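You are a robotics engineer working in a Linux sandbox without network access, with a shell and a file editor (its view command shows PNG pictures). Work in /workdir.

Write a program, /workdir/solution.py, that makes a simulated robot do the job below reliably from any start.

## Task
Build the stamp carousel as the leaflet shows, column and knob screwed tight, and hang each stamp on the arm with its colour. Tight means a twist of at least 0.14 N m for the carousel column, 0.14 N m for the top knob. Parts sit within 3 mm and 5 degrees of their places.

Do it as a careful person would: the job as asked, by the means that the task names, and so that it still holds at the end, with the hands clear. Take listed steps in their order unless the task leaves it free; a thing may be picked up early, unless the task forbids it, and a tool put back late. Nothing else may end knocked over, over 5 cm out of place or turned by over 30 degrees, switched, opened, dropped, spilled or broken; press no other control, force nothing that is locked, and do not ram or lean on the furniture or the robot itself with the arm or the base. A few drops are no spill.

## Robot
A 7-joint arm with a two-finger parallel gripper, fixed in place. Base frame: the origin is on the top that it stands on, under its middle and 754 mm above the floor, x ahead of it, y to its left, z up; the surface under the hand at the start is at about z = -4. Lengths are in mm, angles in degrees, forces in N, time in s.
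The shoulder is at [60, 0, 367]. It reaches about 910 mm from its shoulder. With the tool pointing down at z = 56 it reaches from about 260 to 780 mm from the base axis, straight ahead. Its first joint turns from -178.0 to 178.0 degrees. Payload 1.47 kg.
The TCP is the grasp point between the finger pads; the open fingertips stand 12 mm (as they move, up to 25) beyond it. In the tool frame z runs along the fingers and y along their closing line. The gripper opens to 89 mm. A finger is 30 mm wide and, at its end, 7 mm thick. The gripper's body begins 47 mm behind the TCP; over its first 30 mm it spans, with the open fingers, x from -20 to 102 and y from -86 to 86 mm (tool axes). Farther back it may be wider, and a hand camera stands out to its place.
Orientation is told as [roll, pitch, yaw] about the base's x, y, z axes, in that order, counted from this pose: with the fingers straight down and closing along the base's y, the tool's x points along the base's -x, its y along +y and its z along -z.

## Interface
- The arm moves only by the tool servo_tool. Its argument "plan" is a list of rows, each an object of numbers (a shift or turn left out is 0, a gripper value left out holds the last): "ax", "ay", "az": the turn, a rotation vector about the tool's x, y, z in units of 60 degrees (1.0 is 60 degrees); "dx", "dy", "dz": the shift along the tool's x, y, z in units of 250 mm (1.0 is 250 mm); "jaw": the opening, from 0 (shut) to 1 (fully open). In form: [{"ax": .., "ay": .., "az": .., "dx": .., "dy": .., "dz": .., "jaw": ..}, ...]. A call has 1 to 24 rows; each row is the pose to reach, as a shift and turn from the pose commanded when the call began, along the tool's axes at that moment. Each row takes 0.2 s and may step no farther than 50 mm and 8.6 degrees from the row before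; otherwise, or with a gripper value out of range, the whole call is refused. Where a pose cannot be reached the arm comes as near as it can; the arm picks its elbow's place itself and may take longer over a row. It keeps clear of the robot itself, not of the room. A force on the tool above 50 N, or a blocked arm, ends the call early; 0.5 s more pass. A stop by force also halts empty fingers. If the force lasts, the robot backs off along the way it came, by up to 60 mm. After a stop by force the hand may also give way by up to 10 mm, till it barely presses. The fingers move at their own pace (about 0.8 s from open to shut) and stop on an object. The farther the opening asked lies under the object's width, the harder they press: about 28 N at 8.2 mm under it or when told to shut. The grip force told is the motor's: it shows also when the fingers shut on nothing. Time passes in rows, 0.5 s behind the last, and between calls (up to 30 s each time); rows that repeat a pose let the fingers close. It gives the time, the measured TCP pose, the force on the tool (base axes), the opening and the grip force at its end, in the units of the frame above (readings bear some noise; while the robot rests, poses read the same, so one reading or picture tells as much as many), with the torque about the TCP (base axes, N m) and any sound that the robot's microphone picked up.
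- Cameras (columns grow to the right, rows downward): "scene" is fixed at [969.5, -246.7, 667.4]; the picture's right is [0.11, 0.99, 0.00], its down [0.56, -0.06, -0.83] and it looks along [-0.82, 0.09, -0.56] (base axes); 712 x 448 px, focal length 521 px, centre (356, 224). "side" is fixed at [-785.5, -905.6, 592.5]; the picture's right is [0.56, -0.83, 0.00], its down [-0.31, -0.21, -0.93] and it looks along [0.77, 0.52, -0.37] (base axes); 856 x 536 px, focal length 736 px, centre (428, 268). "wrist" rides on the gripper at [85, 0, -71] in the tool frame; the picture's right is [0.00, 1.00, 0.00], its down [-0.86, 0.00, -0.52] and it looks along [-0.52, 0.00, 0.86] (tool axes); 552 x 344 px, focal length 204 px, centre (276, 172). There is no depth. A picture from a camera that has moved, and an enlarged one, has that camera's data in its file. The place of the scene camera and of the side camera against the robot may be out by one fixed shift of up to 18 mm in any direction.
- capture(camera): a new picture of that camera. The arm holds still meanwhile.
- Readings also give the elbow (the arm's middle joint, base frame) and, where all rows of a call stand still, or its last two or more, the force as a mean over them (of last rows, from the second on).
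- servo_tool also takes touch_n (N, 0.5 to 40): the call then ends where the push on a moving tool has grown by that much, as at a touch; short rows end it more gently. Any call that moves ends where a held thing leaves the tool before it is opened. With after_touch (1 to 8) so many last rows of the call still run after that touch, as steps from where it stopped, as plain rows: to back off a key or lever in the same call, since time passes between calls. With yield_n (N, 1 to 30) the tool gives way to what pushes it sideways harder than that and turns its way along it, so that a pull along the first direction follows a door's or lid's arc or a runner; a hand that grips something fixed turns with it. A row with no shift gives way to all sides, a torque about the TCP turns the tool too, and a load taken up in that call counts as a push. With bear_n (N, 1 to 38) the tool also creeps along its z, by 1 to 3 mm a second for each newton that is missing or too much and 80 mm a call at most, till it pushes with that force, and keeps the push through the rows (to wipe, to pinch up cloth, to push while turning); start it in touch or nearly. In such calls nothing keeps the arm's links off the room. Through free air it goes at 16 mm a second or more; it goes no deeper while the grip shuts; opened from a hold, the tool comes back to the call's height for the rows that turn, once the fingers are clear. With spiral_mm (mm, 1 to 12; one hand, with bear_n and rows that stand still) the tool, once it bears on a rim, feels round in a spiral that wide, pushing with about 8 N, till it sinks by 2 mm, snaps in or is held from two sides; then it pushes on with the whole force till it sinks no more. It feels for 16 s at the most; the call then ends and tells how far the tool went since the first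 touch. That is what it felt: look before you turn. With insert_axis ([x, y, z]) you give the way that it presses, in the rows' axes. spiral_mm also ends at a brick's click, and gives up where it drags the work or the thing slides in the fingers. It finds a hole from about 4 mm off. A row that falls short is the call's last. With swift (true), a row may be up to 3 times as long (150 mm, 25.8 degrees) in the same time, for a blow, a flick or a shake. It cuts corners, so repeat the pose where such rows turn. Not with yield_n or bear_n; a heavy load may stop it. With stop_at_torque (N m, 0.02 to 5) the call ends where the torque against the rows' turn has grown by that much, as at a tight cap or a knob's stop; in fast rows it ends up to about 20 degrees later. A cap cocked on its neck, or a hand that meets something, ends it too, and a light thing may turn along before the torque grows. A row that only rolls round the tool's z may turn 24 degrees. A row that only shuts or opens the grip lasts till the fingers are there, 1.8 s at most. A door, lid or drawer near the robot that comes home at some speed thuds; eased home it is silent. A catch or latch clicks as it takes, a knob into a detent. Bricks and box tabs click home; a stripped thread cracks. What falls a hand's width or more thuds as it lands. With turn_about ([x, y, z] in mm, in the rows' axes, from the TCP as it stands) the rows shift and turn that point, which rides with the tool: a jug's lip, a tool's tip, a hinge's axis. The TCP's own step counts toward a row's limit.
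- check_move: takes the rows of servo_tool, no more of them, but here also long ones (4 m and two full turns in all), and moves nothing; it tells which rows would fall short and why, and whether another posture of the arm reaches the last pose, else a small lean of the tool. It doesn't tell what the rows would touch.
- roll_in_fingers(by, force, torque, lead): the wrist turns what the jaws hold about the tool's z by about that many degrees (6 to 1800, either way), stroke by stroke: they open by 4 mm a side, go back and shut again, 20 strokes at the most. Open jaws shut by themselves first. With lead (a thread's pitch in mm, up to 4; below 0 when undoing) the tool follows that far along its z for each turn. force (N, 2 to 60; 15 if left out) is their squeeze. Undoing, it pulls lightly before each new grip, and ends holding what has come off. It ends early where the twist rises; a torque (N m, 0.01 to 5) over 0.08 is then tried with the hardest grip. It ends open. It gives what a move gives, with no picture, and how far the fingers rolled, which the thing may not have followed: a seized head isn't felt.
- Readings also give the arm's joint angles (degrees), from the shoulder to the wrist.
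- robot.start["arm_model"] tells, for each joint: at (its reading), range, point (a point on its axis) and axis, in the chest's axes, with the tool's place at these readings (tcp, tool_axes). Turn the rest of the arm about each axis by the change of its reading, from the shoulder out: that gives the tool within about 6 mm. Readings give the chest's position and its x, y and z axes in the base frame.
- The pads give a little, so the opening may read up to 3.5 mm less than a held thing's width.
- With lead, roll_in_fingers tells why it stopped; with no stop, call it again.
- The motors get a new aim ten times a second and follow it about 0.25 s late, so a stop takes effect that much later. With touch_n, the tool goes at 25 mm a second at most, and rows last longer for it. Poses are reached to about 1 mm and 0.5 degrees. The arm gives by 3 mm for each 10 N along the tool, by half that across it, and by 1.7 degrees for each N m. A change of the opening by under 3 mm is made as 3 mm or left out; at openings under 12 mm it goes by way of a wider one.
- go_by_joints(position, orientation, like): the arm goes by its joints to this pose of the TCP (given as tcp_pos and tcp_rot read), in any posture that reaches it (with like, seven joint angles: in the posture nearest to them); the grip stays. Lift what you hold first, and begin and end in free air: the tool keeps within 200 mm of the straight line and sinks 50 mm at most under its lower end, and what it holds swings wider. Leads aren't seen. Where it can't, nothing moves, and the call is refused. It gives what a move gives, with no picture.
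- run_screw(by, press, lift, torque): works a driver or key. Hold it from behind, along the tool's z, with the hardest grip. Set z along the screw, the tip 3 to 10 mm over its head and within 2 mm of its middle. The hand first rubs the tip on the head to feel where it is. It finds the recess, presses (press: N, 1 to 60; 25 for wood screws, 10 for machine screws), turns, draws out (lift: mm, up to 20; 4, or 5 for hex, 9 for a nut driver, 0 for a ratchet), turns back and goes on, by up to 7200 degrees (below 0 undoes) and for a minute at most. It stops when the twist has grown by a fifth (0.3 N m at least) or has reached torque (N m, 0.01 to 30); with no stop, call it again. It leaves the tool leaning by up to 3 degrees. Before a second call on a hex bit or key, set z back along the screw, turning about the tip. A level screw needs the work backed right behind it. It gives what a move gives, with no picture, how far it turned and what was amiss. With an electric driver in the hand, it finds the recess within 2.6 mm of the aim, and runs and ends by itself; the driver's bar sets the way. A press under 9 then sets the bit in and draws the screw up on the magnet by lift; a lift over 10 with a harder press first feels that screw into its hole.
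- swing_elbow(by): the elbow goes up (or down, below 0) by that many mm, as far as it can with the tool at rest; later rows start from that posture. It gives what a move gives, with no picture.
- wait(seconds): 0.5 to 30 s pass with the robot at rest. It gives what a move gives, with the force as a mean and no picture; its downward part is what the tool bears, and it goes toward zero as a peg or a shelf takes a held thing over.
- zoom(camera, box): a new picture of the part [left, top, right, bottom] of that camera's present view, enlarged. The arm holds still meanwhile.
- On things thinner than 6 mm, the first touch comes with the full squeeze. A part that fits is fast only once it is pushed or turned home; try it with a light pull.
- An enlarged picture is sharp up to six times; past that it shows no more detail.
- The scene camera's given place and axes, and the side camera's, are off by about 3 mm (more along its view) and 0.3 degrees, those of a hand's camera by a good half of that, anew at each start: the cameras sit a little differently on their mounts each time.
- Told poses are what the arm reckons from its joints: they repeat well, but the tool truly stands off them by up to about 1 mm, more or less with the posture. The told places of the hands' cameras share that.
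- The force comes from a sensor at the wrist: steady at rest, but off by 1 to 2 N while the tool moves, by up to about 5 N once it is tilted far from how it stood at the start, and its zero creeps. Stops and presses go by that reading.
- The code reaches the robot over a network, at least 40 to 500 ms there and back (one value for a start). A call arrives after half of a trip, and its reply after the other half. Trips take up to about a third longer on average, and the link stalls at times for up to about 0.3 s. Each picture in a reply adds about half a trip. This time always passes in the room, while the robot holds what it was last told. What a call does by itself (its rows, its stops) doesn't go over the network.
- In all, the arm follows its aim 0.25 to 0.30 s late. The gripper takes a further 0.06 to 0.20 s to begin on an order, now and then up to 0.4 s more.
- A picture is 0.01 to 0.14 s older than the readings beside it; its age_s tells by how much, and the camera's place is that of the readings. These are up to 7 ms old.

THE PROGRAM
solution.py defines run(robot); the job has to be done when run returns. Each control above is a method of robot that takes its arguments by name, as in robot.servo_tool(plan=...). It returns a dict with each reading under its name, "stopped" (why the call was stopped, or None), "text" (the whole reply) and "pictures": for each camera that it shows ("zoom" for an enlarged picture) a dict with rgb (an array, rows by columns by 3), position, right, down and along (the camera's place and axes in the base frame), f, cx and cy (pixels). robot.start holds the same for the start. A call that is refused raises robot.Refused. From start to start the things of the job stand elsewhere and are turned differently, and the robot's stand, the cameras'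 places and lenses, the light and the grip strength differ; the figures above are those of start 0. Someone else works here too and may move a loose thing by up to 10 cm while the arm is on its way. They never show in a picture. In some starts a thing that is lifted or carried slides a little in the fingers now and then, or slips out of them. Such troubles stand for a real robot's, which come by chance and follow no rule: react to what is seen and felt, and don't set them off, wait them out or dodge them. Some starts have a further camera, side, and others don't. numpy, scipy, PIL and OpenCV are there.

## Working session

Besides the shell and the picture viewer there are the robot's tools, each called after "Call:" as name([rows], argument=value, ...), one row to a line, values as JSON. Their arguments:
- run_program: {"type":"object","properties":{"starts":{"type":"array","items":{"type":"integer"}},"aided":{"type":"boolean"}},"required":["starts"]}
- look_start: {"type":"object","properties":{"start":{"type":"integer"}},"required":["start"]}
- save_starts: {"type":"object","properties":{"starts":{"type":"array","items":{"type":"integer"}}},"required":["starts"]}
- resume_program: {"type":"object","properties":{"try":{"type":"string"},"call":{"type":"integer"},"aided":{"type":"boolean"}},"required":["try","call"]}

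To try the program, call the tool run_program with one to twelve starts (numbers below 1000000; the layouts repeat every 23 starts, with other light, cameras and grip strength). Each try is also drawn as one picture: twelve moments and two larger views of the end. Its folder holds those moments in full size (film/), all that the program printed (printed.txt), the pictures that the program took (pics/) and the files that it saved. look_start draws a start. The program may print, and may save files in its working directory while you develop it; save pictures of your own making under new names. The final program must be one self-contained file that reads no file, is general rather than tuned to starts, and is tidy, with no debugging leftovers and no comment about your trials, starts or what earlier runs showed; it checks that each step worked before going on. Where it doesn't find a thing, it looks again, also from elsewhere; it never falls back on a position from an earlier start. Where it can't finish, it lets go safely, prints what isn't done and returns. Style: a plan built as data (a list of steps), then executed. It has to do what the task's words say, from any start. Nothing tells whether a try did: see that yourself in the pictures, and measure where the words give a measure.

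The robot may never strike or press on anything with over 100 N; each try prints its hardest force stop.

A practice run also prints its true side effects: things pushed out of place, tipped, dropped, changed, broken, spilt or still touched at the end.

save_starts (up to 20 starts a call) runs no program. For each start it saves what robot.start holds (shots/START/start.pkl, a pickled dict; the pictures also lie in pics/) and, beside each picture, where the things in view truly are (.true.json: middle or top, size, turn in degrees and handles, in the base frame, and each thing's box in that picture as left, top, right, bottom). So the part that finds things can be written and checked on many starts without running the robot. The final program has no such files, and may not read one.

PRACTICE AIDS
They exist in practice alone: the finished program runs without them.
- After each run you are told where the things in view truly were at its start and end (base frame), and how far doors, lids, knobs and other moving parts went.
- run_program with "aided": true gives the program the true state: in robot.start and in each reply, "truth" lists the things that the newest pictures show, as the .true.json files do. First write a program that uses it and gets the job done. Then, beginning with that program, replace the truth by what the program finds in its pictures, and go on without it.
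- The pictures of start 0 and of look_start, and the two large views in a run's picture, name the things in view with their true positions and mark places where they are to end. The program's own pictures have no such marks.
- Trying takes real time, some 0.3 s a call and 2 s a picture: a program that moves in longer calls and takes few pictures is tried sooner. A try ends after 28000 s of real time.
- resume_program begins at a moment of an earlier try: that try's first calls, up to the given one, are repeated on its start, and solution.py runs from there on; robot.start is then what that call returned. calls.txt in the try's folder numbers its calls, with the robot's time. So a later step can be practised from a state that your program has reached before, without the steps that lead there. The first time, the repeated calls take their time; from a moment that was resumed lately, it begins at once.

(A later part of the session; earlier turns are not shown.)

```bash
cd /workdir; cat src/70_builder.py src/80_plan.py
```

```text
# ---------------------------------------------------------------- the work

SNUG, TIGHT_ENOUGH, TIGHT = 0.07, 0.16, 0.21  # twists in N m
CARRY_PACE = 20.0   # mm a row
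TIGHT_ROUTE = 16.0  # the cost from which the hand feels its way


class Builder:
    """Carries out the steps of the plan. Each one raises Trouble unless it has worked, and may be tried again."""

    def __init__(self, robot):
        self.arm = Arm(robot)
        self.scene = Scene(Camera(self.arm))
        self.planner = Planner(robot.start, self.scene)
        self.load = self.hold = None  # the part in the fingers, and the tool's pose in its frame
        self.route = self.way_back = Route(joints=self.arm.joints)
        self.way_out = [raised(self.arm.pose, max(0, LOOKOUT_HEIGHT - self.arm.pose[2, 3]))]

    # -- moving

    def try_move(self, path, **options):
        arrived = self.arm.follow(path, **options)
        self.track_load()
        return arrived

    def move(self, path, **options):
        if not self.try_move(path, **options):
            raise Trouble(self.arm.hitch)

    def track_load(self):
        part = self.load
        if part is None:
            return
        before, part.pose = part.pose, self.arm.pose @ inv(self.hold)
        if self.arm.gap < 4:
            self.load, place = None, self.scene.place_of(part.name)
            if norm((np.array([before, part.pose]) - place)[:, :2, 3], axis=1).min() < 12:
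                part.mounted, part.pose = True, place
            else:
                self.scene.lose(part)
            raise Trouble(f"the {part.name} slipped out of the fingers")

    def leave(self):
        """Goes up from the work to travelling height."""
        while path := [pose for pose in self.way_out if pose[2, 3] > self.arm.pose[2, 3] - 4]:
            if self.try_move(path):
                break
            if self.arm.reading["stopped"]:
                raise Trouble(self.arm.hitch)
            self.way_out = path[1:]
        self.way_out = []
        if self.load is None and self.arm.gap < FULL_GAP - 3:
            self.arm.set_gap(FULL_GAP)

    def change_posture(self, route, stride):
        """Goes by the joints to the first pose of a route, so many degrees at a time; tells whether it got there."""
        start, goal = self.arm.joints, route.poses[0]
        stages = np.linspace(start, route.joints, 2 + int(abs(route.joints - start)[:6].max() / stride))[1:]
        poses = self.planner.chain.forward(stages)[0]
        poses[:, 2, 3] = np.maximum(poses[:, 2, 3], min(goal[2, 3], self.arm.pose[2, 3]))
        for pose, joints in zip([*poses[:-1], goal], stages):
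            arrived = self.arm.take_posture(pose, joints)
            self.track_load()
            if self.arm.hitch:
                raise Trouble(self.arm.hitch)
        return arrived

    def travel(self, route):
        """Goes to the first pose of a route, in its posture, or else most of the way along its shortcut."""
        if np.isinf(route.cost):
            self.planner.chain.daring += 0.15
            raise Trouble("there is no free way within the arm's reach")
        self.route = route
        if route.shortcut:
            self.move(route.shortcut[:-2], pace=CARRY_PACE)
            return
        self.leave()
        if not self.change_posture(route, 60) and not self.change_posture(route, 20):
            self.move(route.poses[:1])
            if np.isinf(self.planner.cost_from(self.arm.joints, route)):
                raise Trouble("the arm cannot take the posture for its route")

    def reach(self, parts, plan_route):
        """Gets over the place of a route that is still free when the hand is there."""
        for _ in range(4):
            self.find(parts)
            self.travel(plan_route())
            if self.scene.review(self.route.poses[3][:3, 3], self.load):
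                return
        raise Trouble("things keep changing places")

    def descend(self, part):
        """Goes down the route to the last pose before the work on a part."""
        route = self.route
        way = np.array([*(route.shortcut[-2:] or route.poses[1:2]), route.poses[2]])
        if not self.arm.can_follow([*way, *route.poses[3:]]):
            raise Trouble("the arm would fall short on its route")
        self.hold = route.hold
        if self.load is None:
            self.open_round(part)
        else:
            self.check_hold(slack=5)
            way = raised(way, max(0, (self.hold - route.hold)[2, 3]))
        self.way_out = [way[-1], *route.poses[1::-1]]
        caution = {"touch_n": 8} if route.cost > TIGHT_ROUTE else {}
        self.move(way, pace=CARRY_PACE if route.shortcut or caution else 45, **caution)

    def rise(self):
        """Goes straight up from the end of the work, to where that can be seen."""
        self.way_out = list(self.route.poses[-2:])
        self.move([raised(self.arm.aim, 65)], pace=20)

    # -- looking

    def confirm(self, part):
        """Tells whether a part that showed only faintly stays in place when seen from another side."""
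        if part.quality < SURE:
            P('CONFIRM', part.name, '%.2f' % part.quality)  #DEV
            part.quality = SURE
            for lookout in self.planner.lookouts_over(part.middle):
                if norm((lookout.poses[0] @ self.scene.camera.mount)[:3, 3] - part.seen_from) > 120:
                    self.travel(lookout)
                    if self.scene.in_view(part):
                        part.quality = SURE * self.scene.stays(part, CONFIRMED)
                        P('CONFIRMED', part.quality)  #DEV
                        if part.quality:
                            break
        return part.quality > 0

    def find(self, parts):
        """Looks for those of the parts that are missing, from one lookout after another."""
        lookouts = self.planner.lookouts(parts)
        while not all(part.quality for part in parts) or not all(map(self.confirm, parts)):
            route, thorough = next(lookouts, (None, None))
            if route is None:
                raise Trouble("not found: " + ", ".join(part.name for part in parts if not part.quality))
            if np.isfinite(route.cost):
                self.travel(route)
                self.scene.glance(thorough)
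        for part in parts:
            self.scene.settle(part)

    def check_hold(self, slack=0):
        """Takes over how the load sits in the fingers if that is more than slack off; tells whether it showed."""
        part = self.load
        self.track_load()
        if not part.shape.by_handle(self.hold):
            return False
        frame = part.pose @ pose_at(part.shape.handle * UP, (bearing(self.hold[:3, 1]) + 90) * UP)
        sighting = self.scene.sight(part, IN_FINGERS, frame)
        if sighting.quality < SURE and (slid := self.scene.sight(part, SLID_IN_FINGERS, frame)).beats(sighting):
            sighting = slid
        if sighting.quality > 0.4 and apart(sighting.pose, part.pose)[0] > slack:
            self.hold = inv(sighting.pose) @ sighting.view.tool
            self.track_load()
        return sighting.quality > 0.4

    def check_mounted(self, parts, gauges):
        """Sees where the carousel stands, by the gauges, and that the parts are on it, as far as any view shows them."""
        scene, exposed = self.scene, []
        for lookout in [None, *self.planner.lookouts_over(scene.foot.middle)[::-1]]:
            if lookout:
                self.travel(lookout)
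            gauges = [gauge for gauge in gauges if not scene.measure_carousel(scene.parts[gauge])]
            parts = [part for part in parts if gauges or not scene.measure(part)]
            exposed = [part for part in parts if part in exposed or scene.in_view(part, 0.35)]
            if not parts and not gauges:
                break
        if gauges or exposed:
            scene.lose(scene.foot if gauges else exposed[0])
            raise Trouble(f"the {gauges[0] if gauges else exposed[0].name} does not show in its place")

    # -- handling

    def open_round(self, part):
        self.arm.set_gap(part.shape.width_in(self.hold) + OPENING)

    def shut_on(self, part):
        self.arm.set_gap(0)
        gap = self.arm.gap
        if not -2.3 < gap - part.shape.width_in(self.hold) < 3.5:
            self.open_round(part)
            raise Trouble(f"the fingers shut to {gap} mm, which is not the width of the {part.name}")

    def grip(self, part):
        """Goes down the route and takes a part, with a look at it before each move."""
        self.descend(part)
        if self.scene.measure(part):
            near, grip = self.route.work_at(part.pose @ self.hold)[:2]
            self.way_out[0] = near
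            if not self.try_move([near, grip], pace=5, touch_n=6) and apart(self.arm.pose, grip)[0] > 3:
                raise Trouble(self.arm.hitch)
            if self.scene.measure(part) and norm(carry(part.pose - grip @ inv(self.hold), carry(self.hold, 20 * UP))[:2]) < 6:
                self.shut_on(part)
                self.load, self.way_back = part, replace(self.route, cost=99)
                return
        if not part.mounted:
            part.quality = 0
        raise Trouble(f"the {part.name} is not where it was")

    def bring(self, part):
        """Fetches a part to the carousel; gives the tool's poses that take it the rest of the way."""
        def to_place():
            route = self.planner.to_carry(part, self.hold, self.arm.aim, self.arm.joints) if fetch else Route()
            if route.shortcut and self.arm.can_follow([*route.shortcut, *route.poses[2:]]):
                return route
            return cheapest(self.planner.to_deliver(part, self.hold))

        fetch = self.load is not part
        if fetch:
            self.put_aside()
            self.find([self.scene.foot, part])
            self.turn_wheel("large wheel", self.planner.turn_to_free(part))
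            self.reach([self.scene.foot, part], lambda: self.planner.to_take(part))
            self.grip(part)
            lift = self.route.work_at(self.arm.aim)[2:]
            self.way_out = [*lift, *self.route.poses[-2:]]
            self.move(lift, pace=10)
        if not cheap(self.planner.to_deliver(part, self.hold)):
            self.put_aside()
            raise Trouble(f"the {part.name} cannot go to its place as it was held")
        self.reach([self.scene.foot], to_place)
        self.descend(part)
        if not self.check_hold():
            raise Trouble(f"the {part.name} does not show in the fingers")
        if apart(self.hold, self.route.hold)[1] > 8:
            raise Trouble(f"the {part.name} has turned in the fingers")
        if not self.scene.confirm_carousel():
            raise Trouble("the carousel is not where it was")
        way = self.scene.place_of(part.name) @ way_in(part.name) @ self.hold
        self.move(way[:1], pace=10)
        self.way_out[0] = way[0]
        return way

    def let_go(self, rest=None):
        """Leaves the load where it is: at that pose on the desk, or else in its place on the carousel."""
        part, self.load = self.load, None
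        self.open_round(part)
        part.mounted = rest is None
        part.pose = self.scene.place_of(part.name) if part.mounted else rest
        self.rise()

    def put_aside(self):
        """Sets the load, if there is one, down on the desk."""
        part = self.load
        if part is None:
            return
        self.reach([], lambda: cheapest([self.planner.to_set_down(part, self.hold), self.way_back]))
        self.descend(part)
        rest = self.route.poses[3] @ inv(self.hold)
        self.check_hold()
        if self.try_move(way_down(raised(rest, -10) @ self.hold), pace=2, touch_n=3):
            raise Trouble(f"the {part.name} does not meet the desk")
        self.let_go(rest)

    def shift_stamp(self, part, place):
        """Takes a hanging stamp by its head and moves it to a place close by; its wheel follows."""
        self.travel(self.planner.to_shift(part))
        self.grip(part)
        self.try_move([shifted(self.arm.aim, (place - part.pose)[:3, 3] * (1, 1, 0))], pace=1, touch_n=4)
        self.let_go()

    # -- turning

    def turn_wheel(self, name, angle):
        """Pushes a wheel round, anticlockwise, with the open fingers astride one of its forks."""
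        if not angle:
            return
        wheel = self.scene.parts[name]
        self.reach([self.scene.foot], lambda: self.planner.to_push_round(wheel, angle))
        planned = self.scene.place_of(name)
        self.descend(wheel)
        if not self.scene.measure_carousel(wheel):
            raise Trouble(f"the {name} does not show in its place")
        self.try_move(self.scene.place_of(name) @ inv(planned) @ self.route.poses[2:-2], pace=4, turn_pace=3, touch_n=6)
        self.rise()
        self.check_mounted([], [name])
        P('TURNED', name, angle, yaw_of(inv(planned) @ self.scene.place_of(name)))  #DEV

    def swing_back(self, part, start):
        self.open_round(part)
        self.arm.roll(30 - (yaw_of(inv(start) @ self.arm.aim) + 30) % 360)
        self.move([start], pace=5)

    def run_down(self, part, start):
        """Turns a part along its thread until it is snug; gives the start of a stroke, centred by feel."""
        for _ in range(int(THREAD_LENGTH[part.name] / THREAD_PITCH * 360 / STROKE) + 4):
            idle = self.arm.force
            self.shut_on(part)
            free = self.arm.roll(STROKE, 8, THREAD_PITCH, stop_at_torque=SNUG)
            start = shifted(start, (self.arm.force - idle) * GIVE * (0.7, 0.7, 0))
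            self.swing_back(part, start)
            if not free:
                return start
        raise Trouble(f"the {part.name} turns without getting snug")

    def wrench(self, part, start):
        """Twists a snug part while bearing down on it, so that the foot stays put; gives the twist reached."""
        self.arm.rest()
        idle_force, idle_twist, twists = self.arm.force, self.arm.twist, [0]
        if part.shape is COLUMN:
            if self.try_move([raised(start, -14)], pace=0.7, touch_n=3):
                raise Trouble("the palm does not meet the column")
            self.arm.bear(idle_force + 10 * UP)
        self.shut_on(part)
        gripped = self.arm.pose
        for press in np.linspace(15, 30, 10):
            if (self.arm.force - idle_force)[2] < press - 4 and apart(gripped, self.arm.pose)[0] < 2.5:
                self.arm.bear(idle_force + press * UP)
            self.arm.roll(3 + 50 * (TIGHT - twists[-1]), 3)
            twists.append(self.arm.twist - idle_twist)
            loose = len(twists) > 3 and max(twists) < SNUG
            if loose or twists[-1] >= TIGHT or TIGHT_ENOUGH + 0.01 < twists[-1] <= twists[-2]:
                break
        P('TWIST', np.round(twists, 2))  #DEV
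        self.try_move([shifted(self.arm.aim, (self.arm.pose - self.arm.aim)[:3, 3])])
        self.swing_back(part, start)
        return max(twists)

    # -- the steps

    def survey(self):
        self.leave()
        if not self.scene.camera.calibrate():
            self.travel(self.planner.lookout(bearing(self.arm.pose[:3, 3]) - 20, 430, 0))
            raise Trouble("the fingers do not show in the hand camera")
        self.find(list(self.scene.parts.values()))
        self.scene.note_board()
        self.planner.note_bounds()

    def start_thread(self, name):
        part = self.scene.parts[name]
        if not part.mounted:
            on_stud = self.bring(part)[1]
            self.arm.rest()
            hanging = self.arm.force[2]
            if self.try_move([raised(on_stud, -5)], pace=1, touch_n=3):
                raise Trouble(f"the {name} met nothing")
            axis = self.scene.place_of(name)
            pressed = raised(on_stud, (self.arm.pose - on_stud)[2, 3] - 1.8)
            self.try_move(axis @ spin(np.linspace(0, -FIRST_TURN, 16)) @ inv(axis) @ pressed)
            seated = raised(self.arm.aim, (self.arm.pose - self.arm.aim)[2, 3])
            self.try_move([raised(seated, 3.5)])
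            self.arm.rest()
            pull = hanging - self.arm.force[2]
            self.try_move([seated])
            P('PULL', pull, 'height', (part.pose - self.scene.place_of(name))[2, 3])  #DEV
            if pull < 2:
                raise Trouble(f"the thread of the {name} has not caught")
            self.let_go()
        self.check_mounted([part], [])

    def tighten(self, name):
        part = self.scene.parts[name]
        self.reach([self.scene.foot], lambda: self.planner.to_turn(part))
        self.descend(part)
        if not self.scene.measure(part):
            raise Trouble(f"the {name} does not show in its place")
        start = self.route.poses[3].copy()
        start[:2, 3] = carry(part.pose, part.shape.height * UP)[:2]
        self.move(way_down(start), pace=5, touch_n=8)
        twist = self.wrench(part, self.run_down(part, start))
        self.move([raised(self.arm.aim, 95 if part.shape is COLUMN else 65)], pace=20)
        self.check_mounted([], [name if part.shape is COLUMN else "small wheel"])
        if twist < TIGHT_ENOUGH:
            raise Trouble(f"the {name} takes a twist of only {twist:.2f} N m")

    def slide_on(self, name):
        part = self.scene.parts[name]
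        if not part.mounted:
            over, seat = self.bring(part)
            self.try_move([raised(over, -24)], pace=1.2, touch_n=4)
            for _ in range(4):
                if self.arm.hitch:
                    self.arm.feel_down()
                self.try_move([raised(self.arm.aim, (seat - self.arm.aim)[2, 3])], pace=4, touch_n=6)
                if self.arm.pose[2, 3] < seat[2, 3] + 3:
                    break
            if self.arm.pose[2, 3] > seat[2, 3] + 25:
                raise Trouble(f"the {name} sticks on the column")
            self.let_go()
        self.check_mounted([part], [])
        self.check_mounted([], [name if part.shape.seat else "column"])

    def hang(self, name):
        part, wheel = self.scene.parts[name], FORKS[name][0]
        if not part.mounted:
            if self.load is None:
                self.find([self.scene.foot, part])
                self.turn_wheel(wheel, self.planner.turn_to_hang(part))
            inside = self.bring(part)[1]
            self.move([inside], pace=3, touch_n=4)
            self.way_out.insert(0, inside)
            tips = carry(self.hold, grid((-15, 15), [0], [fingertip(part.shape.width)]))
            seat = raised(self.scene.place_of(name), max(0, STAMP_HANGS_AT + 1 - tips[:, 2].min()))
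            if not self.try_move([seat @ self.hold], pace=1.5, touch_n=3):
                self.move([raised(self.arm.aim, 1)])
            self.let_go()
        self.check_mounted([part], [wheel])
        place = self.scene.place_of(name)
        P('HUNG', name, (inv(place) @ part.pose)[:3, 3], np.round(list(self.scene.yaws.values()), 1))  #DEV
        if norm((part.pose - place)[:2, 3]) > 2.5:
            self.shift_stamp(part, place)
            raise Trouble(f"the {name} was off its seat")

    def inspect(self):
        """Sees that all stamps still hang and that the wheels' arms lie over each other, and mends that."""
        scene, stamps = self.scene, [self.scene.parts[name] for name in FORKS]
        for stamp in stamps:
            if not stamp.mounted:
                self.hang(stamp.name)
        self.find([scene.foot])
        self.travel(self.planner.lookouts_over(scene.foot.middle)[0])
        self.check_mounted(stamps, list(ARM_COLOURS))
        lag = wrapped(scene.yaws["large wheel"] - scene.yaws["small wheel"])
        P('LAG', lag)  #DEV
        if abs(lag) > 3:
            self.turn_wheel("small wheel", np.clip(lag, -90, 90))
            raise Trouble("the wheels were out of line")

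    def withdraw(self):
        self.put_aside()
        self.leave()


# ---------------------------------------------------------------- the plan

TRIES = 9


@dataclass(frozen=True)
class Step:
    text: str
    action: object
    arguments: tuple = ()


def build_plan():
    """The leaflet's steps in its order, with a look round before and after."""
    plan = [Step("find the parts", Builder.survey)]
    for name in ORDER:
        if name in THREAD_LENGTH:
            actions = {"screw on": Builder.start_thread, "tighten": Builder.tighten}
        else:
            actions = {"hang": Builder.hang} if name in FORKS else {"slide on": Builder.slide_on}
        plan += [Step(f"{verb} the {name}", action, (name,)) for verb, action in actions.items()]
    return plan + [Step("inspect the carousel", Builder.inspect), Step("take the hand away", Builder.withdraw)]


def attempt(builder, step):
    """Tries a step until it has worked, now and then with a new grip; gives the last trouble if it never has."""
    builder.planner.start_afresh()
    for tried in range(TRIES):
        P('STEP', step.text.replace(' the ', ' '))  #DEV
        try:
            if tried % 3 == 0:
                builder.put_aside()
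            step.action(builder, *step.arguments)
            return None
        except (Trouble, builder.arm.robot.Refused) as error:
            trouble = error
            P('TROUBLE', trouble); print(step.text, '-', str(trouble)[:70])  #DEV
            builder.planner.shunned.append(builder.route.joints)
    return trouble


def run(robot):
    builder, plan = Builder(robot), build_plan()
    for done, step in enumerate(plan):
        if _skip(builder, done): continue  #DEV
        trouble = attempt(builder, step)
        if trouble:
            print(f"Stopped: {trouble}.")
            print("Not done:", "; ".join(step.text for step in plan[done:-1] or [step]))
            attempt(builder, plan[-1])
            return
```

```bash
cd /workdir; cat ll; cat tb; cat st; cat sm; cat mk; cat dev/inject.py; cat dev/show.py; ls runs/035_start163 | head -40
```

```text
#!/bin/bash
# ll RUN PATTERN count [width] [filter-out regex]
sed -n "/$2/,\$p" runs/$1/log.txt | grep -v -E "${5:-^$}" | head -${3:-40} | sed -E 's/  */ /g; s/, /,/g; s/\[ /[/g; s/^ *[0-9]* //; s/servo t [0-9.]* //; s/ t [0-9.]+ / /; s/stopped in row/row/; s/the force on the tool changed.*/touch/; s/Tz [-0-9.]* //; s/ \[(-?[0-9]+,){6}-?[0-9]+\]//; s/([0-9]{2})\.[0-9]([], ])/\1\2/g; s/.touch_n.: /t/' | cut -c1-${4:-125}
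#!/bin/bash
# tr RUN before after [nth trouble] [width]
n=$(grep -n TROUBLE runs/$1/log.txt | sed -n "${4:-1}p" | cut -d: -f1)
sed -n "$((n-$2)),$((n+$3))p" runs/$1/log.txt | sed 's/  */ /g; s/, /,/g; s/\[ /[/g; s/^ *[0-9]* //; s/servo t [0-9.]* //; s/stopped in row/row/; s/the force on the tool changed.*/touch/; s/Tz [-0-9.]* //' | cut -c1-${5:-125}
#!/bin/bash
# one line per run: twists, confirmations, lag, turned, troubles
for d in runs/$1_*; do echo "${d#runs/} $(grep -E 'TWIST|CONFIRM|LAG|TURNED|FEEL|END' $d/log.txt | sed -E 's/^ *[0-9]+ //; s/TWIST.* ([0-9.]+) *\]/T\1/; s/CONFIRMED (.*)/=\1/; s/CONFIRM (...).* ([0-9.]+)/\1\2/; s/(LAG -?[0-9]+\..).*/\1/; s/TURNED (.).*wheel (-?[0-9]+)[.0-9]* (-?[0-9]+).*/\1\2>\3/; s/FEEL.*/feel/; s/END cpu ([0-9]+).*/cpu\1/' | tr '\n' ' ')"; done
#!/bin/bash
# sm PREFIX PATTERN [width]: grep all runs with that prefix
for d in runs/$1_*; do echo "== $d $(grep -c . $d/log.txt) $(grep STEP $d/log.txt | tail -1)"; grep -E "$2" $d/log.txt | sed 's/  */ /g; s/\[ /[/g; s/, /,/g; s/stopped in row/row/; s/the force on the tool changed.*/touch/; s/the torque grew.*/torque/; s/; the commanded.*//' | cut -c1-${3:-140}; done
# mk [resume-state] [until-step]
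(cat src/*.py; echo "_RESUME='$1'; _UNTIL=${2:-99}"; cat dev/hooks.py) > solution.py
python -m pyflakes solution.py 2>/dev/null | head; python -m py_compile solution.py

_otravel=Builder.travel
def _travel(b,route):
    if 'drops' not in _S:
        _S['rng']=rng=np.random.default_rng(int(b.scene.camera.first['rgb'].sum()))
        _S['drops']=[*rng.choice(list(FORKS),2,replace=False),'knob','spacer',*rng.choice(['column','large wheel','small wheel'],1)]
    if route.shortcut and b.load.name in _S['drops']:
        _S['drops'].remove(b.load.name); k=_S['rng'].choice([1,1,2,2,3,3,4,5])
        b.route=route; b.move(route.shortcut[:k],pace=CARRY_PACE)
        d,a=apart(b.arm.aim,route.shortcut[k]); n=int(max(d/20,a/8))+1
        rows=b.arm.rows(inv(b.arm.aim)@between(b.arm.aim,route.shortcut[k],np.arange(1,n+1)/n))
        for r in rows[-3:]: r['jaw']=(b.load.shape.width+7)/89
        b.arm.reading=b.arm.robot.servo_tool(plan=rows[:24]); b.arm.aim=b.arm.pose; b.track_load()
        P('INJECT',b.load.name,b.load.middle); print('INJECT',b.load.name,b.load.middle.round())
        b.arm.set_gap(0); b.track_load()
    return _otravel(b,route)
Builder.travel=_travel
_of=Builder.find
def _find(b,parts):
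    if _S.get('nf') in [p.name for p in parts if not p.quality]: raise Trouble('not found')
    try: _of(b,parts)
    except Trouble as e: _S['nf']=str(e)[11:]; raise
Builder.find=_find
_oatt=attempt
def attempt(b,step):
    t=_oatt(b,step)
    if t and 'hang' in step.text: print('FAILED',step.text); FORKS.pop(step.arguments[0]); return None
    return t
_print=print; _seen=set()
def print(*a,**k):
    s=' '.join(map(str,a))
    if k or (s not in _seen and 'slipped' not in s): _print(*a,**k)
    _seen.add(s)
_p2=print
def print(*a,**k):
    if not a or a[0]!='Not done:': _p2(*a,**k)
"""show.py run N[:k] ... : overlay the fits made on picture N"""
from v import *
from util import load
def views(run):
    for f in pickle.load(open(run+'/fits.pkl','rb')): yield f
SH={'Lstamp':LARGE_STAMP,'Sstamp':SMALL_STAMP,'fingers':OpenFingers(),**SHAPES}
def pic_of(run,n):
    calls=[int(l.split()[0]) for l in open(run+'/calls.txt') if 'zoom' in l or 'capture' in l]
    files=sorted((f for f in glob.glob(run+'/pics/*.png') if '/000_' not in f),key=lambda f:int(f.split('/')[-1].split('_')[0]))
    return files[calls.index(n)]
def view_of(run,f):
    pic=load(pic_of(run,f[0])); return View(pic,f[2],f[3],finger_boxes(f[4]) if f[1]!='fingers' else ())
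def others_of(f): return [Part(n,SHAPES[n],p) for n,p in f[7]]
if __name__=='__main__':
    ims=[];lab=[]
    for a in sys.argv[1:]:
        if 'start' in a: run='/workdir/runs/'+a; F=list(views(run)); continue
        n,_,k=a.partition(':'); c=[f for f in F if f[0]==int(n)]
        if not c: ims.append(cv2.imread(pic_of(run,int(n)))); lab.append(n); continue
        f=c[int(k)] if k else max(c,key=lambda f:f[10])
        v=view_of(run,f); v.image=255*(v.image/255)**.75
        ims.append(cv2.resize(draw(v,SH[f[1]],f[9],None,others_of(f),up=2),None,fx=.5,fy=.5,interpolation=cv2.INTER_AREA)); lab.append(f'{n} {f[1]} {f[10]:.2f}')
    sheet(ims,'/workdir/dev/a.png',min(3,len(ims)),None,lab)
calls.txt
err.pkl
film
film.png
fits.pkl
log.txt
pics
printed.txt
s0.pkl
s1.pkl
s2.pkl
s3.pkl
s4.pkl
s5.pkl
s6.pkl
s7.pkl
s8.pkl
s9.pkl
solution.py
```

```bash
cd /workdir; cat runs/035_start163/printed.txt | cut -c1-160 | tail -12; ./ll 035_start163 "INJECT small" 50 130; cat dev/hooks.py | head -70
```

```text
INJECT small wheel [ 309. -188.  172.]
slide on the small wheel - not found: small wheel
slide on the small wheel - not found
Stopped: not found.
INJECT small wheel [309.21 -187.71 172.03]
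#349 [309,-187,194] F [-0.05,-0.05,-0.24] gap 0.0 
TROUBLE the small wheel slipped out of the fingers
STEP slide on small wheel
#350 [350,-274,345] F [0.1,0.2,-0.6] gap 0.0 
#351 [350,-274,345] F [0.1,-0.1,-0.24] gap 88 
#352 go_by [363,-228,439] F [-0.2,0.1,-0.2] gap 88 
examine small wheel [405. -270. -3.] 16
fit #355 small wheel q 0.87 [405 -269 6.6] tilt 1.1 yaw 20 E [0.3 3.4 8.6] tt 180 ty -159.0
ENTER False []
examine large wheel [505. -474. -3.] 11
fit #356 large wheel q 0.08 [496 -484 -3.1] tilt 2.2 yaw 85 E [227 -385 -96] tt 0 ty -67.0
fit #356 small wheel q 0.14 [499 -466 -3.2] tilt 2.5 yaw 2.7 E [94. -193 -1.2] tt 180 ty -159.0
examine large wheel [400. -270. -3.] 11
fit #357 large wheel q 0.32 [405. -269 -1.7] tilt 1.5 yaw 20 E [136 -169 -94] tt 0 ty -67.0
fit #357 small wheel q 0.90 [405. -269 4.9] tilt 1.5 yaw 20 E [0.1 3.5 6.9] tt 180 ty -159.0
ENTER False []
examine large wheel [566. -96. -3.] 11
fit #358 large wheel q 0.20 [565 -96. -2.8] tilt 2.5 yaw 4.4 E [297. 3.5 -95] tt 0 ty -67.0
fit #358 small wheel q 0.18 [565 -96 -3.2] tilt 2.0 yaw 3.7 E [161. 176 -1.2] tt 180 ty -159.0
examine large wheel [367. -283. -3.] 11
fit #359 large wheel q 0.16 [368 -283 -2.9] tilt 2.7 yaw 20 E [99 -183 -95] tt 0 ty -67.0
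fit #359 small wheel q 0.16 [367 -283 -2.7] tilt 4.9 yaw 21 E [-36 -10 -0.8] tt 180 ty -159.0
#360 go_by [427,-97,439] F [-0.1,0.1,-0.4] gap 88 
examine small wheel [401. -274. -3.] 16
fit #363 small wheel q 0.81 [402 -271 4.5] tilt 0.3 yaw 20 E [-2.8 1.2 6.5] tt 180 ty -159.0
ENTER False []
examine large wheel [412. 82. -3.] 11
fit #364 large wheel q 0.18 [418 92 -4. ] tilt 4.1 yaw 30 E [148 192 -97] tt 0 ty -67.0
fit #364 small wheel q 0.18 [412 84 -3.4] tilt 4.0 yaw 12 E [7.8 356 -1.4] tt 180 ty -159.0
examine large wheel [562. -97. -3.] 11
fit #365 large wheel q 0.26 [565 -85 -3. ] tilt 2.1 yaw 5.7 E [296 14 -96. ] tt 0 ty -67.0
fit #365 small wheel q 0.18 [570. -105 -3.7] tilt 3.0 yaw 1.2 E [164 167 -1.7] tt 180 ty -159.0
examine large wheel [404. -263. -3.] 11
fit #366 large wheel q 0.28 [401. -273 -2.1] tilt 2.3 yaw 20 E [132 -174. -95] tt 0 ty -67.0
fit #366 small wheel q 0.82 [402 -272. 3.6] tilt 0.5 yaw 20 E [-2.8 1. 5.6] tt 180 ty -159.0
ENTER False []
examine large wheel [599. -499. -3.] 11
fit #367 large wheel q 0.24 [601. -492 -2.8] tilt 1.5 yaw 6.5 E [331 -392 -95] tt 0 ty -67.0
fit #367 small wheel q 0.22 [601 -493 -3.2] tilt 7.1 yaw 8.5 E [196 -221 -1.3] tt 180 ty -159.0
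examine large wheel [367. -284. -3.] 11
fit #368 large wheel q 0.20 [379 -279 -3.2] tilt 4.3 yaw 19 E [109 -178 -96] tt 0 ty -67.0
fit #368 small wheel q 0.17 [364 -287 -3. ] tilt 4.2 yaw 19 E [-40 -14. -1. ] tt 180 ty -159.0
examine large wheel [619. 13. -3.] 11
fit #369 large wheel q 0.15 [615 16 -3.1] tilt 4.2 yaw 5.7 E [346 116. -96] tt 0 ty -67.0
fit #369 small wheel q 0.13 [615 17 -3. ] tilt 3.5 yaw 3.0 E [210 290 -1. ] tt 180 ty -159.0
examine large wheel [388. 281. -3.] 11
fit #370 large wheel q 0.11 [388 272. -3.1] tilt 4.3 yaw 55 E [118 371 -96] tt 0 ty -67.0
fit #370 small wheel q 0.18 [387 281 -2.9] tilt 3.3 yaw 68 E [-17 554 -0.9] tt 180 ty -159.0
examine large wheel [457. 37. -3.] 11
import time as _t, pickle as _pk
_L=open('log.txt','w'); _T0=_t.time(); _S={}
np.set_printoptions(precision=2,suppress=True,linewidth=200)
def P(*a): print('%4.0f'%(_t.time()-_T0),*a,file=_L,flush=True)
def _nm(sh): return {LARGE_STAMP:'Lstamp',SMALL_STAMP:'Sstamp'}.get(sh) or next((k for k,v in SHAPES.items() if v is sh),'fingers')
def _ps(p): return '%s tilt %.1f yaw %.1f'%(p[:3,3].round(1),tilt_of(p),yaw_of(p))
def _wrap(cls,name,after=None,before=None):
    f=cls.__dict__[name]; st=isinstance(f,staticmethod); f=getattr(cls,name)
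    def g(*a,**k):
        if before: before(*a,**k)
        r=f(*a,**k)
        if after: after(r,*a,**k)
        return r
    setattr(cls,name,staticmethod(g) if st else g)
_N=[0]; _FITS=[]; _ERR=[]
class _Rob:
    def __init__(s,r): s._r=r; s.start=_ST['start'] if _ST else r.start; s.Refused=r.Refused
    def __getattr__(s,n):
        f=getattr(s._r,n)
        def g(**k):
            _N[0]+=1
            try: r=f(**k)
            except s._r.Refused as e: _N[0]-=1; P('  #%d'%_N[0],n,'REFUSED',str(e)[:150],{a:np.round(b).tolist() for a,b in k.items() if a not in('plan','camera')}); raise
            if r.get('pictures') and 'truth' in r: _S['truth']=r['truth']
            if n=='check_move':
                if 'fall short' in r['text']: P('  #%d'%_N[0],'check',r['text'][:300].replace('\n',' '))
            elif 'tcp_pos' in r:
                P('  #%d'%_N[0],n[:5],'t',r['time'],r['tcp_pos'],'F',r.get('mean force',r['force']),'Tz',r['ft_torque'][2],'gap',r['finger_gap'],np.round(r['joint angles']).astype(int).tolist(),
                  {a:b for a,b in k.items() if a in('touch_n','stop_at_torque','bear_n')} or '',('STOP '+r['stopped'][:140]) if r['stopped'] else '',{a:r[a] for a in r if not a.startswith('stopped') and a not in('stopped','text','time','tcp_pos','tcp_rot','force','ft_torque','finger_gap','gripper_force','joint angles','elbow','chest position','chest axes','pictures','truth','mean force') and 'allow' not in a} or '')
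            return r
        return g
def _tr(shape,r):
    T=[t for t in _S.get('truth',()) if 'centre' in t and {'Lstamp':'stamp','Sstamp':'stamp'}.get(_nm(shape),_nm(shape)) in t['name']]
    if not T: return ''
    m=carry(r.pose,shape.middle); t=min(T,key=lambda t:norm(t['centre']-m))
    _S['tr']='E %s tt %s'%((m-t['centre']).round(1),t.get('tilt'))+(' ty %s'%t['yaw'] if shape.seat else '')
    return _S['tr']
def _fit(r,v,shape,pose,play,others=(),frame=None):
    P('    fit #%d'%_N[0],_nm(shape),'q %.2f'%r.quality,_ps(r.pose),_tr(shape,r))
    _FITS.append((_N[0],_nm(shape),v.tool,inv(v.tool)@v.camera,_S['arm'].gap,pose,play,[(o.name,o.pose) for o in others],frame,r.pose,r.quality,_S.get('tag')))
_wrap(View,'fit',lambda *a,**k:None if _S.get('loc') else _fit(*a,**k))
_wrap(View,'locate',lambda *a,**k:(_S.pop('loc'),_fit(*a,**k)),lambda *a,**k:_S.__setitem__('loc',1))
_wrap(Arm,'servo',lambda r,a,*x,**k:_ERR.append((_N[0],a.aim,a.pose,a.force)))
_wrap(Arm,'take_posture',lambda r,a,g,j:_ERR.append((-_N[0],g,a.pose,a.force)))
_wrap(Arm,'__init__',lambda r,a,rob:_S.__setitem__('arm',a))
_wrap(Scene,'examine',before=lambda s,tr,spot,r:P('   examine',_nm(tr[0][0]),spot.round(),r))
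_wrap(Scene,'enter',lambda r,s,v,sh,sg,o:P('   ENTER',r,[p.name for p in s.parts.values() if p.quality==sg.quality]))
_run=run
def run(robot):
    try: _run(_Rob(robot))
    except Exception:
        import traceback; P(traceback.format_exc()); raise
    finally: _pk.dump(_ERR,open('err.pkl','wb')); _pk.dump(_FITS,open('fits.pkl','wb')); P('END cpu',_t.process_time())
def _route(r,pl,part,*a):
    if not a: P('  route',part.name,'cost %.1f'%r.cost,*(('lean %.0f'%np.degrees(np.arcsin(-r.hold[2,0])),r.joints.round()) if r.cost<99 else ()))
_wrap(Planner,'to_take',_route); _wrap(Planner,'to_set_down',lambda r,pl,part,h:(P('SETDOWN'),_route(r,pl,part))); _wrap(Planner,'to_turn',_route)
_wrap(Builder,'check_hold',lambda r,b,slack=0:None if b.hold is _S['h'] and slack else P('HOLD',slack or '',b.load.name,carry(inv(b.hold),b.load.shape.handle*UP)-carry(inv(_S['h']),b.load.shape.handle*UP),'turn',turn_of(inv(b.hold)@_S['h']),'q %.2f'%_FITS[-1][10],_S.get('tr','')),lambda b,slack=0:_S.__setitem__('h',b.hold))
_wrap(Camera,'calibrate',lambda r,c:P('CAL',r,(c.mount-c.told_mount)[:3,3]))

import os as _os
_ST=_pk.load(open('/workdir/runs/'+_RESUME,'rb')) if _RESUME else None
def _skip(b,k):
    sc=b.scene; c=sc.camera
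    if k>=_UNTIL: return True
    if _ST and k<_ST['k']: return True
    if _ST and k==_ST['k']:
        for n,(po,q,m) in _ST['parts'].items(): p=sc.parts[n]; p.pose,p.quality,p.mounted=po,q,m
        sc.yaws,sc.board,c.mount,b.planner.bounds,b.planner.spots,b.way_out,b.arm.aim,b.arm.reading,sc.board_pose=_ST['rest']; _N[0]=_ST['n']
    _pk.dump(dict(k=k,n=_N[0],start=b.arm.robot.start,parts={n:(p.pose,p.quality,p.mounted) for n,p in sc.parts.items()},
       rest=(sc.yaws,sc.board,c.mount,b.planner.bounds,b.planner.spots,b.way_out,b.arm.aim,{a:v for a,v in b.arm.reading.items() if a!='pictures'},sc.board_pose)),open('s%d.pkl'%k,'wb'))
```

```bash
cd /workdir; ./ll 035_start154 "INJECT small" 200 130 | grep "small wheel q" | head -3; ./ll 035_start158 "INJECT spacer" 400 130 | grep -E "fit|go_by" | awk '{ if ($0 ~ /go_by/) print; else if ($0 ~ /E \[-?[0-9]?[0-9](\.[0-9]*)? -?[0-9]?[0-9](\.[0-9]*)? /) print }' | head -40 | sed 's/ F .*//'
```

```text
fit #482 small wheel q 0.76 [298 -167 -2.2] tilt 2.6 yaw 69 E [0.1 0.4 5.8] tt 180 ty 69.0
fit #483 small wheel q 0.16 [454 108 -7.9] tilt 4.2 yaw 22 E [155 277 0.1] tt 180 ty 69.0
fit #484 small wheel q 0.24 [432 70 -9. ] tilt 3.3 yaw 65 E [133 237 -1. ] tt 180 ty 69.0
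#393 go_by [436,53,439]
fit #397 spacer q 0.12 [277. 150 -7.2] tilt 0.0 yaw 0.0 E [13 -31 26] tt 90
fit #397 spacer q 0.56 [282. 143 0.5] tilt 89 yaw 111 E [4.9 -4.6 -1.3] tt 90
#400 go_by [388,189,439]
#412 go_by [428,-90,439]
#422 go_by [266,-349,439]
#423 go_by [-51,-414,440]
#425 go_by [208,-403,439]
#427 go_by [411,-247,439]
fit #430 spacer q 0.35 [264 149 -6.3] tilt 0.0 yaw 0.0 E [0.1 -32 27] tt 90
fit #430 spacer q 0.24 [287 122 1.5] tilt 89 yaw 121 E [4.5 -28 -0.4] tt 90
fit #431 spacer q 0.75 [275 169 -6.9] tilt 0.0 yaw 0.0 E [11 -12 27] tt 90
fit #431 spacer q 0.42 [238 206 -0.5] tilt 88 yaw -58 E [-6.5 -6.3 -1.3] tt 90
#434 go_by [490,0.4,440]
#441 go_by [412,245,439]
#450 go_by [206,403,439]
fit #453 spacer q 0.26 [271 180 -7. ] tilt 0.1 yaw 0.0 E [7.7 -1.1 27. ] tt 90
fit #453 spacer q 0.50 [257 212. 1.5] tilt 89 yaw -71 E [4.8 -4.1 -0.2] tt 90
#463 go_by [79,529,440]
fit #466 spacer q 0.35 [253 217 5.4] tilt 0.1 yaw 0.0 E [-10 35 39] tt 90
#470 go_by [377,424,439]
#482 go_by [562,163,439]
#496 go_by [566,-154,440]
fit #499 spacer q 0.21 [318 107 -7.3] tilt 0.0 yaw -0.0 E [54 -74 26] tt 90
fit #499 spacer q 0.00 [355 123 1.1] tilt 90 yaw -127 E [69 -87 -0.9] tt 90
fit #500 spacer q 0.33 [275 150 -6. ] tilt 0.0 yaw -0.0 E [11 -31 28. ] tt 90
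fit #500 spacer q 0.34 [283 134 1.1] tilt 90 yaw 107 E [8.4 -13 -1.4] tt 90
#514 go_by [557,-31,439]
#516 go_by [531,158,439]
#518 go_by [432,328,439]
#520 go_by [556,-29,439]
#521 go_by [391,-371,440]
#523 go_by [386,-416,440]
#531 go_by [89,-529,440]
#536 go_by [-219,-449,439]
#541 go_by [-183,-292,439]
#546 go_by [54,-380,440]
#554 go_by [294,-299,440]
#562 go_by [430,-84,440]
#574 go_by [401,166,440]
```

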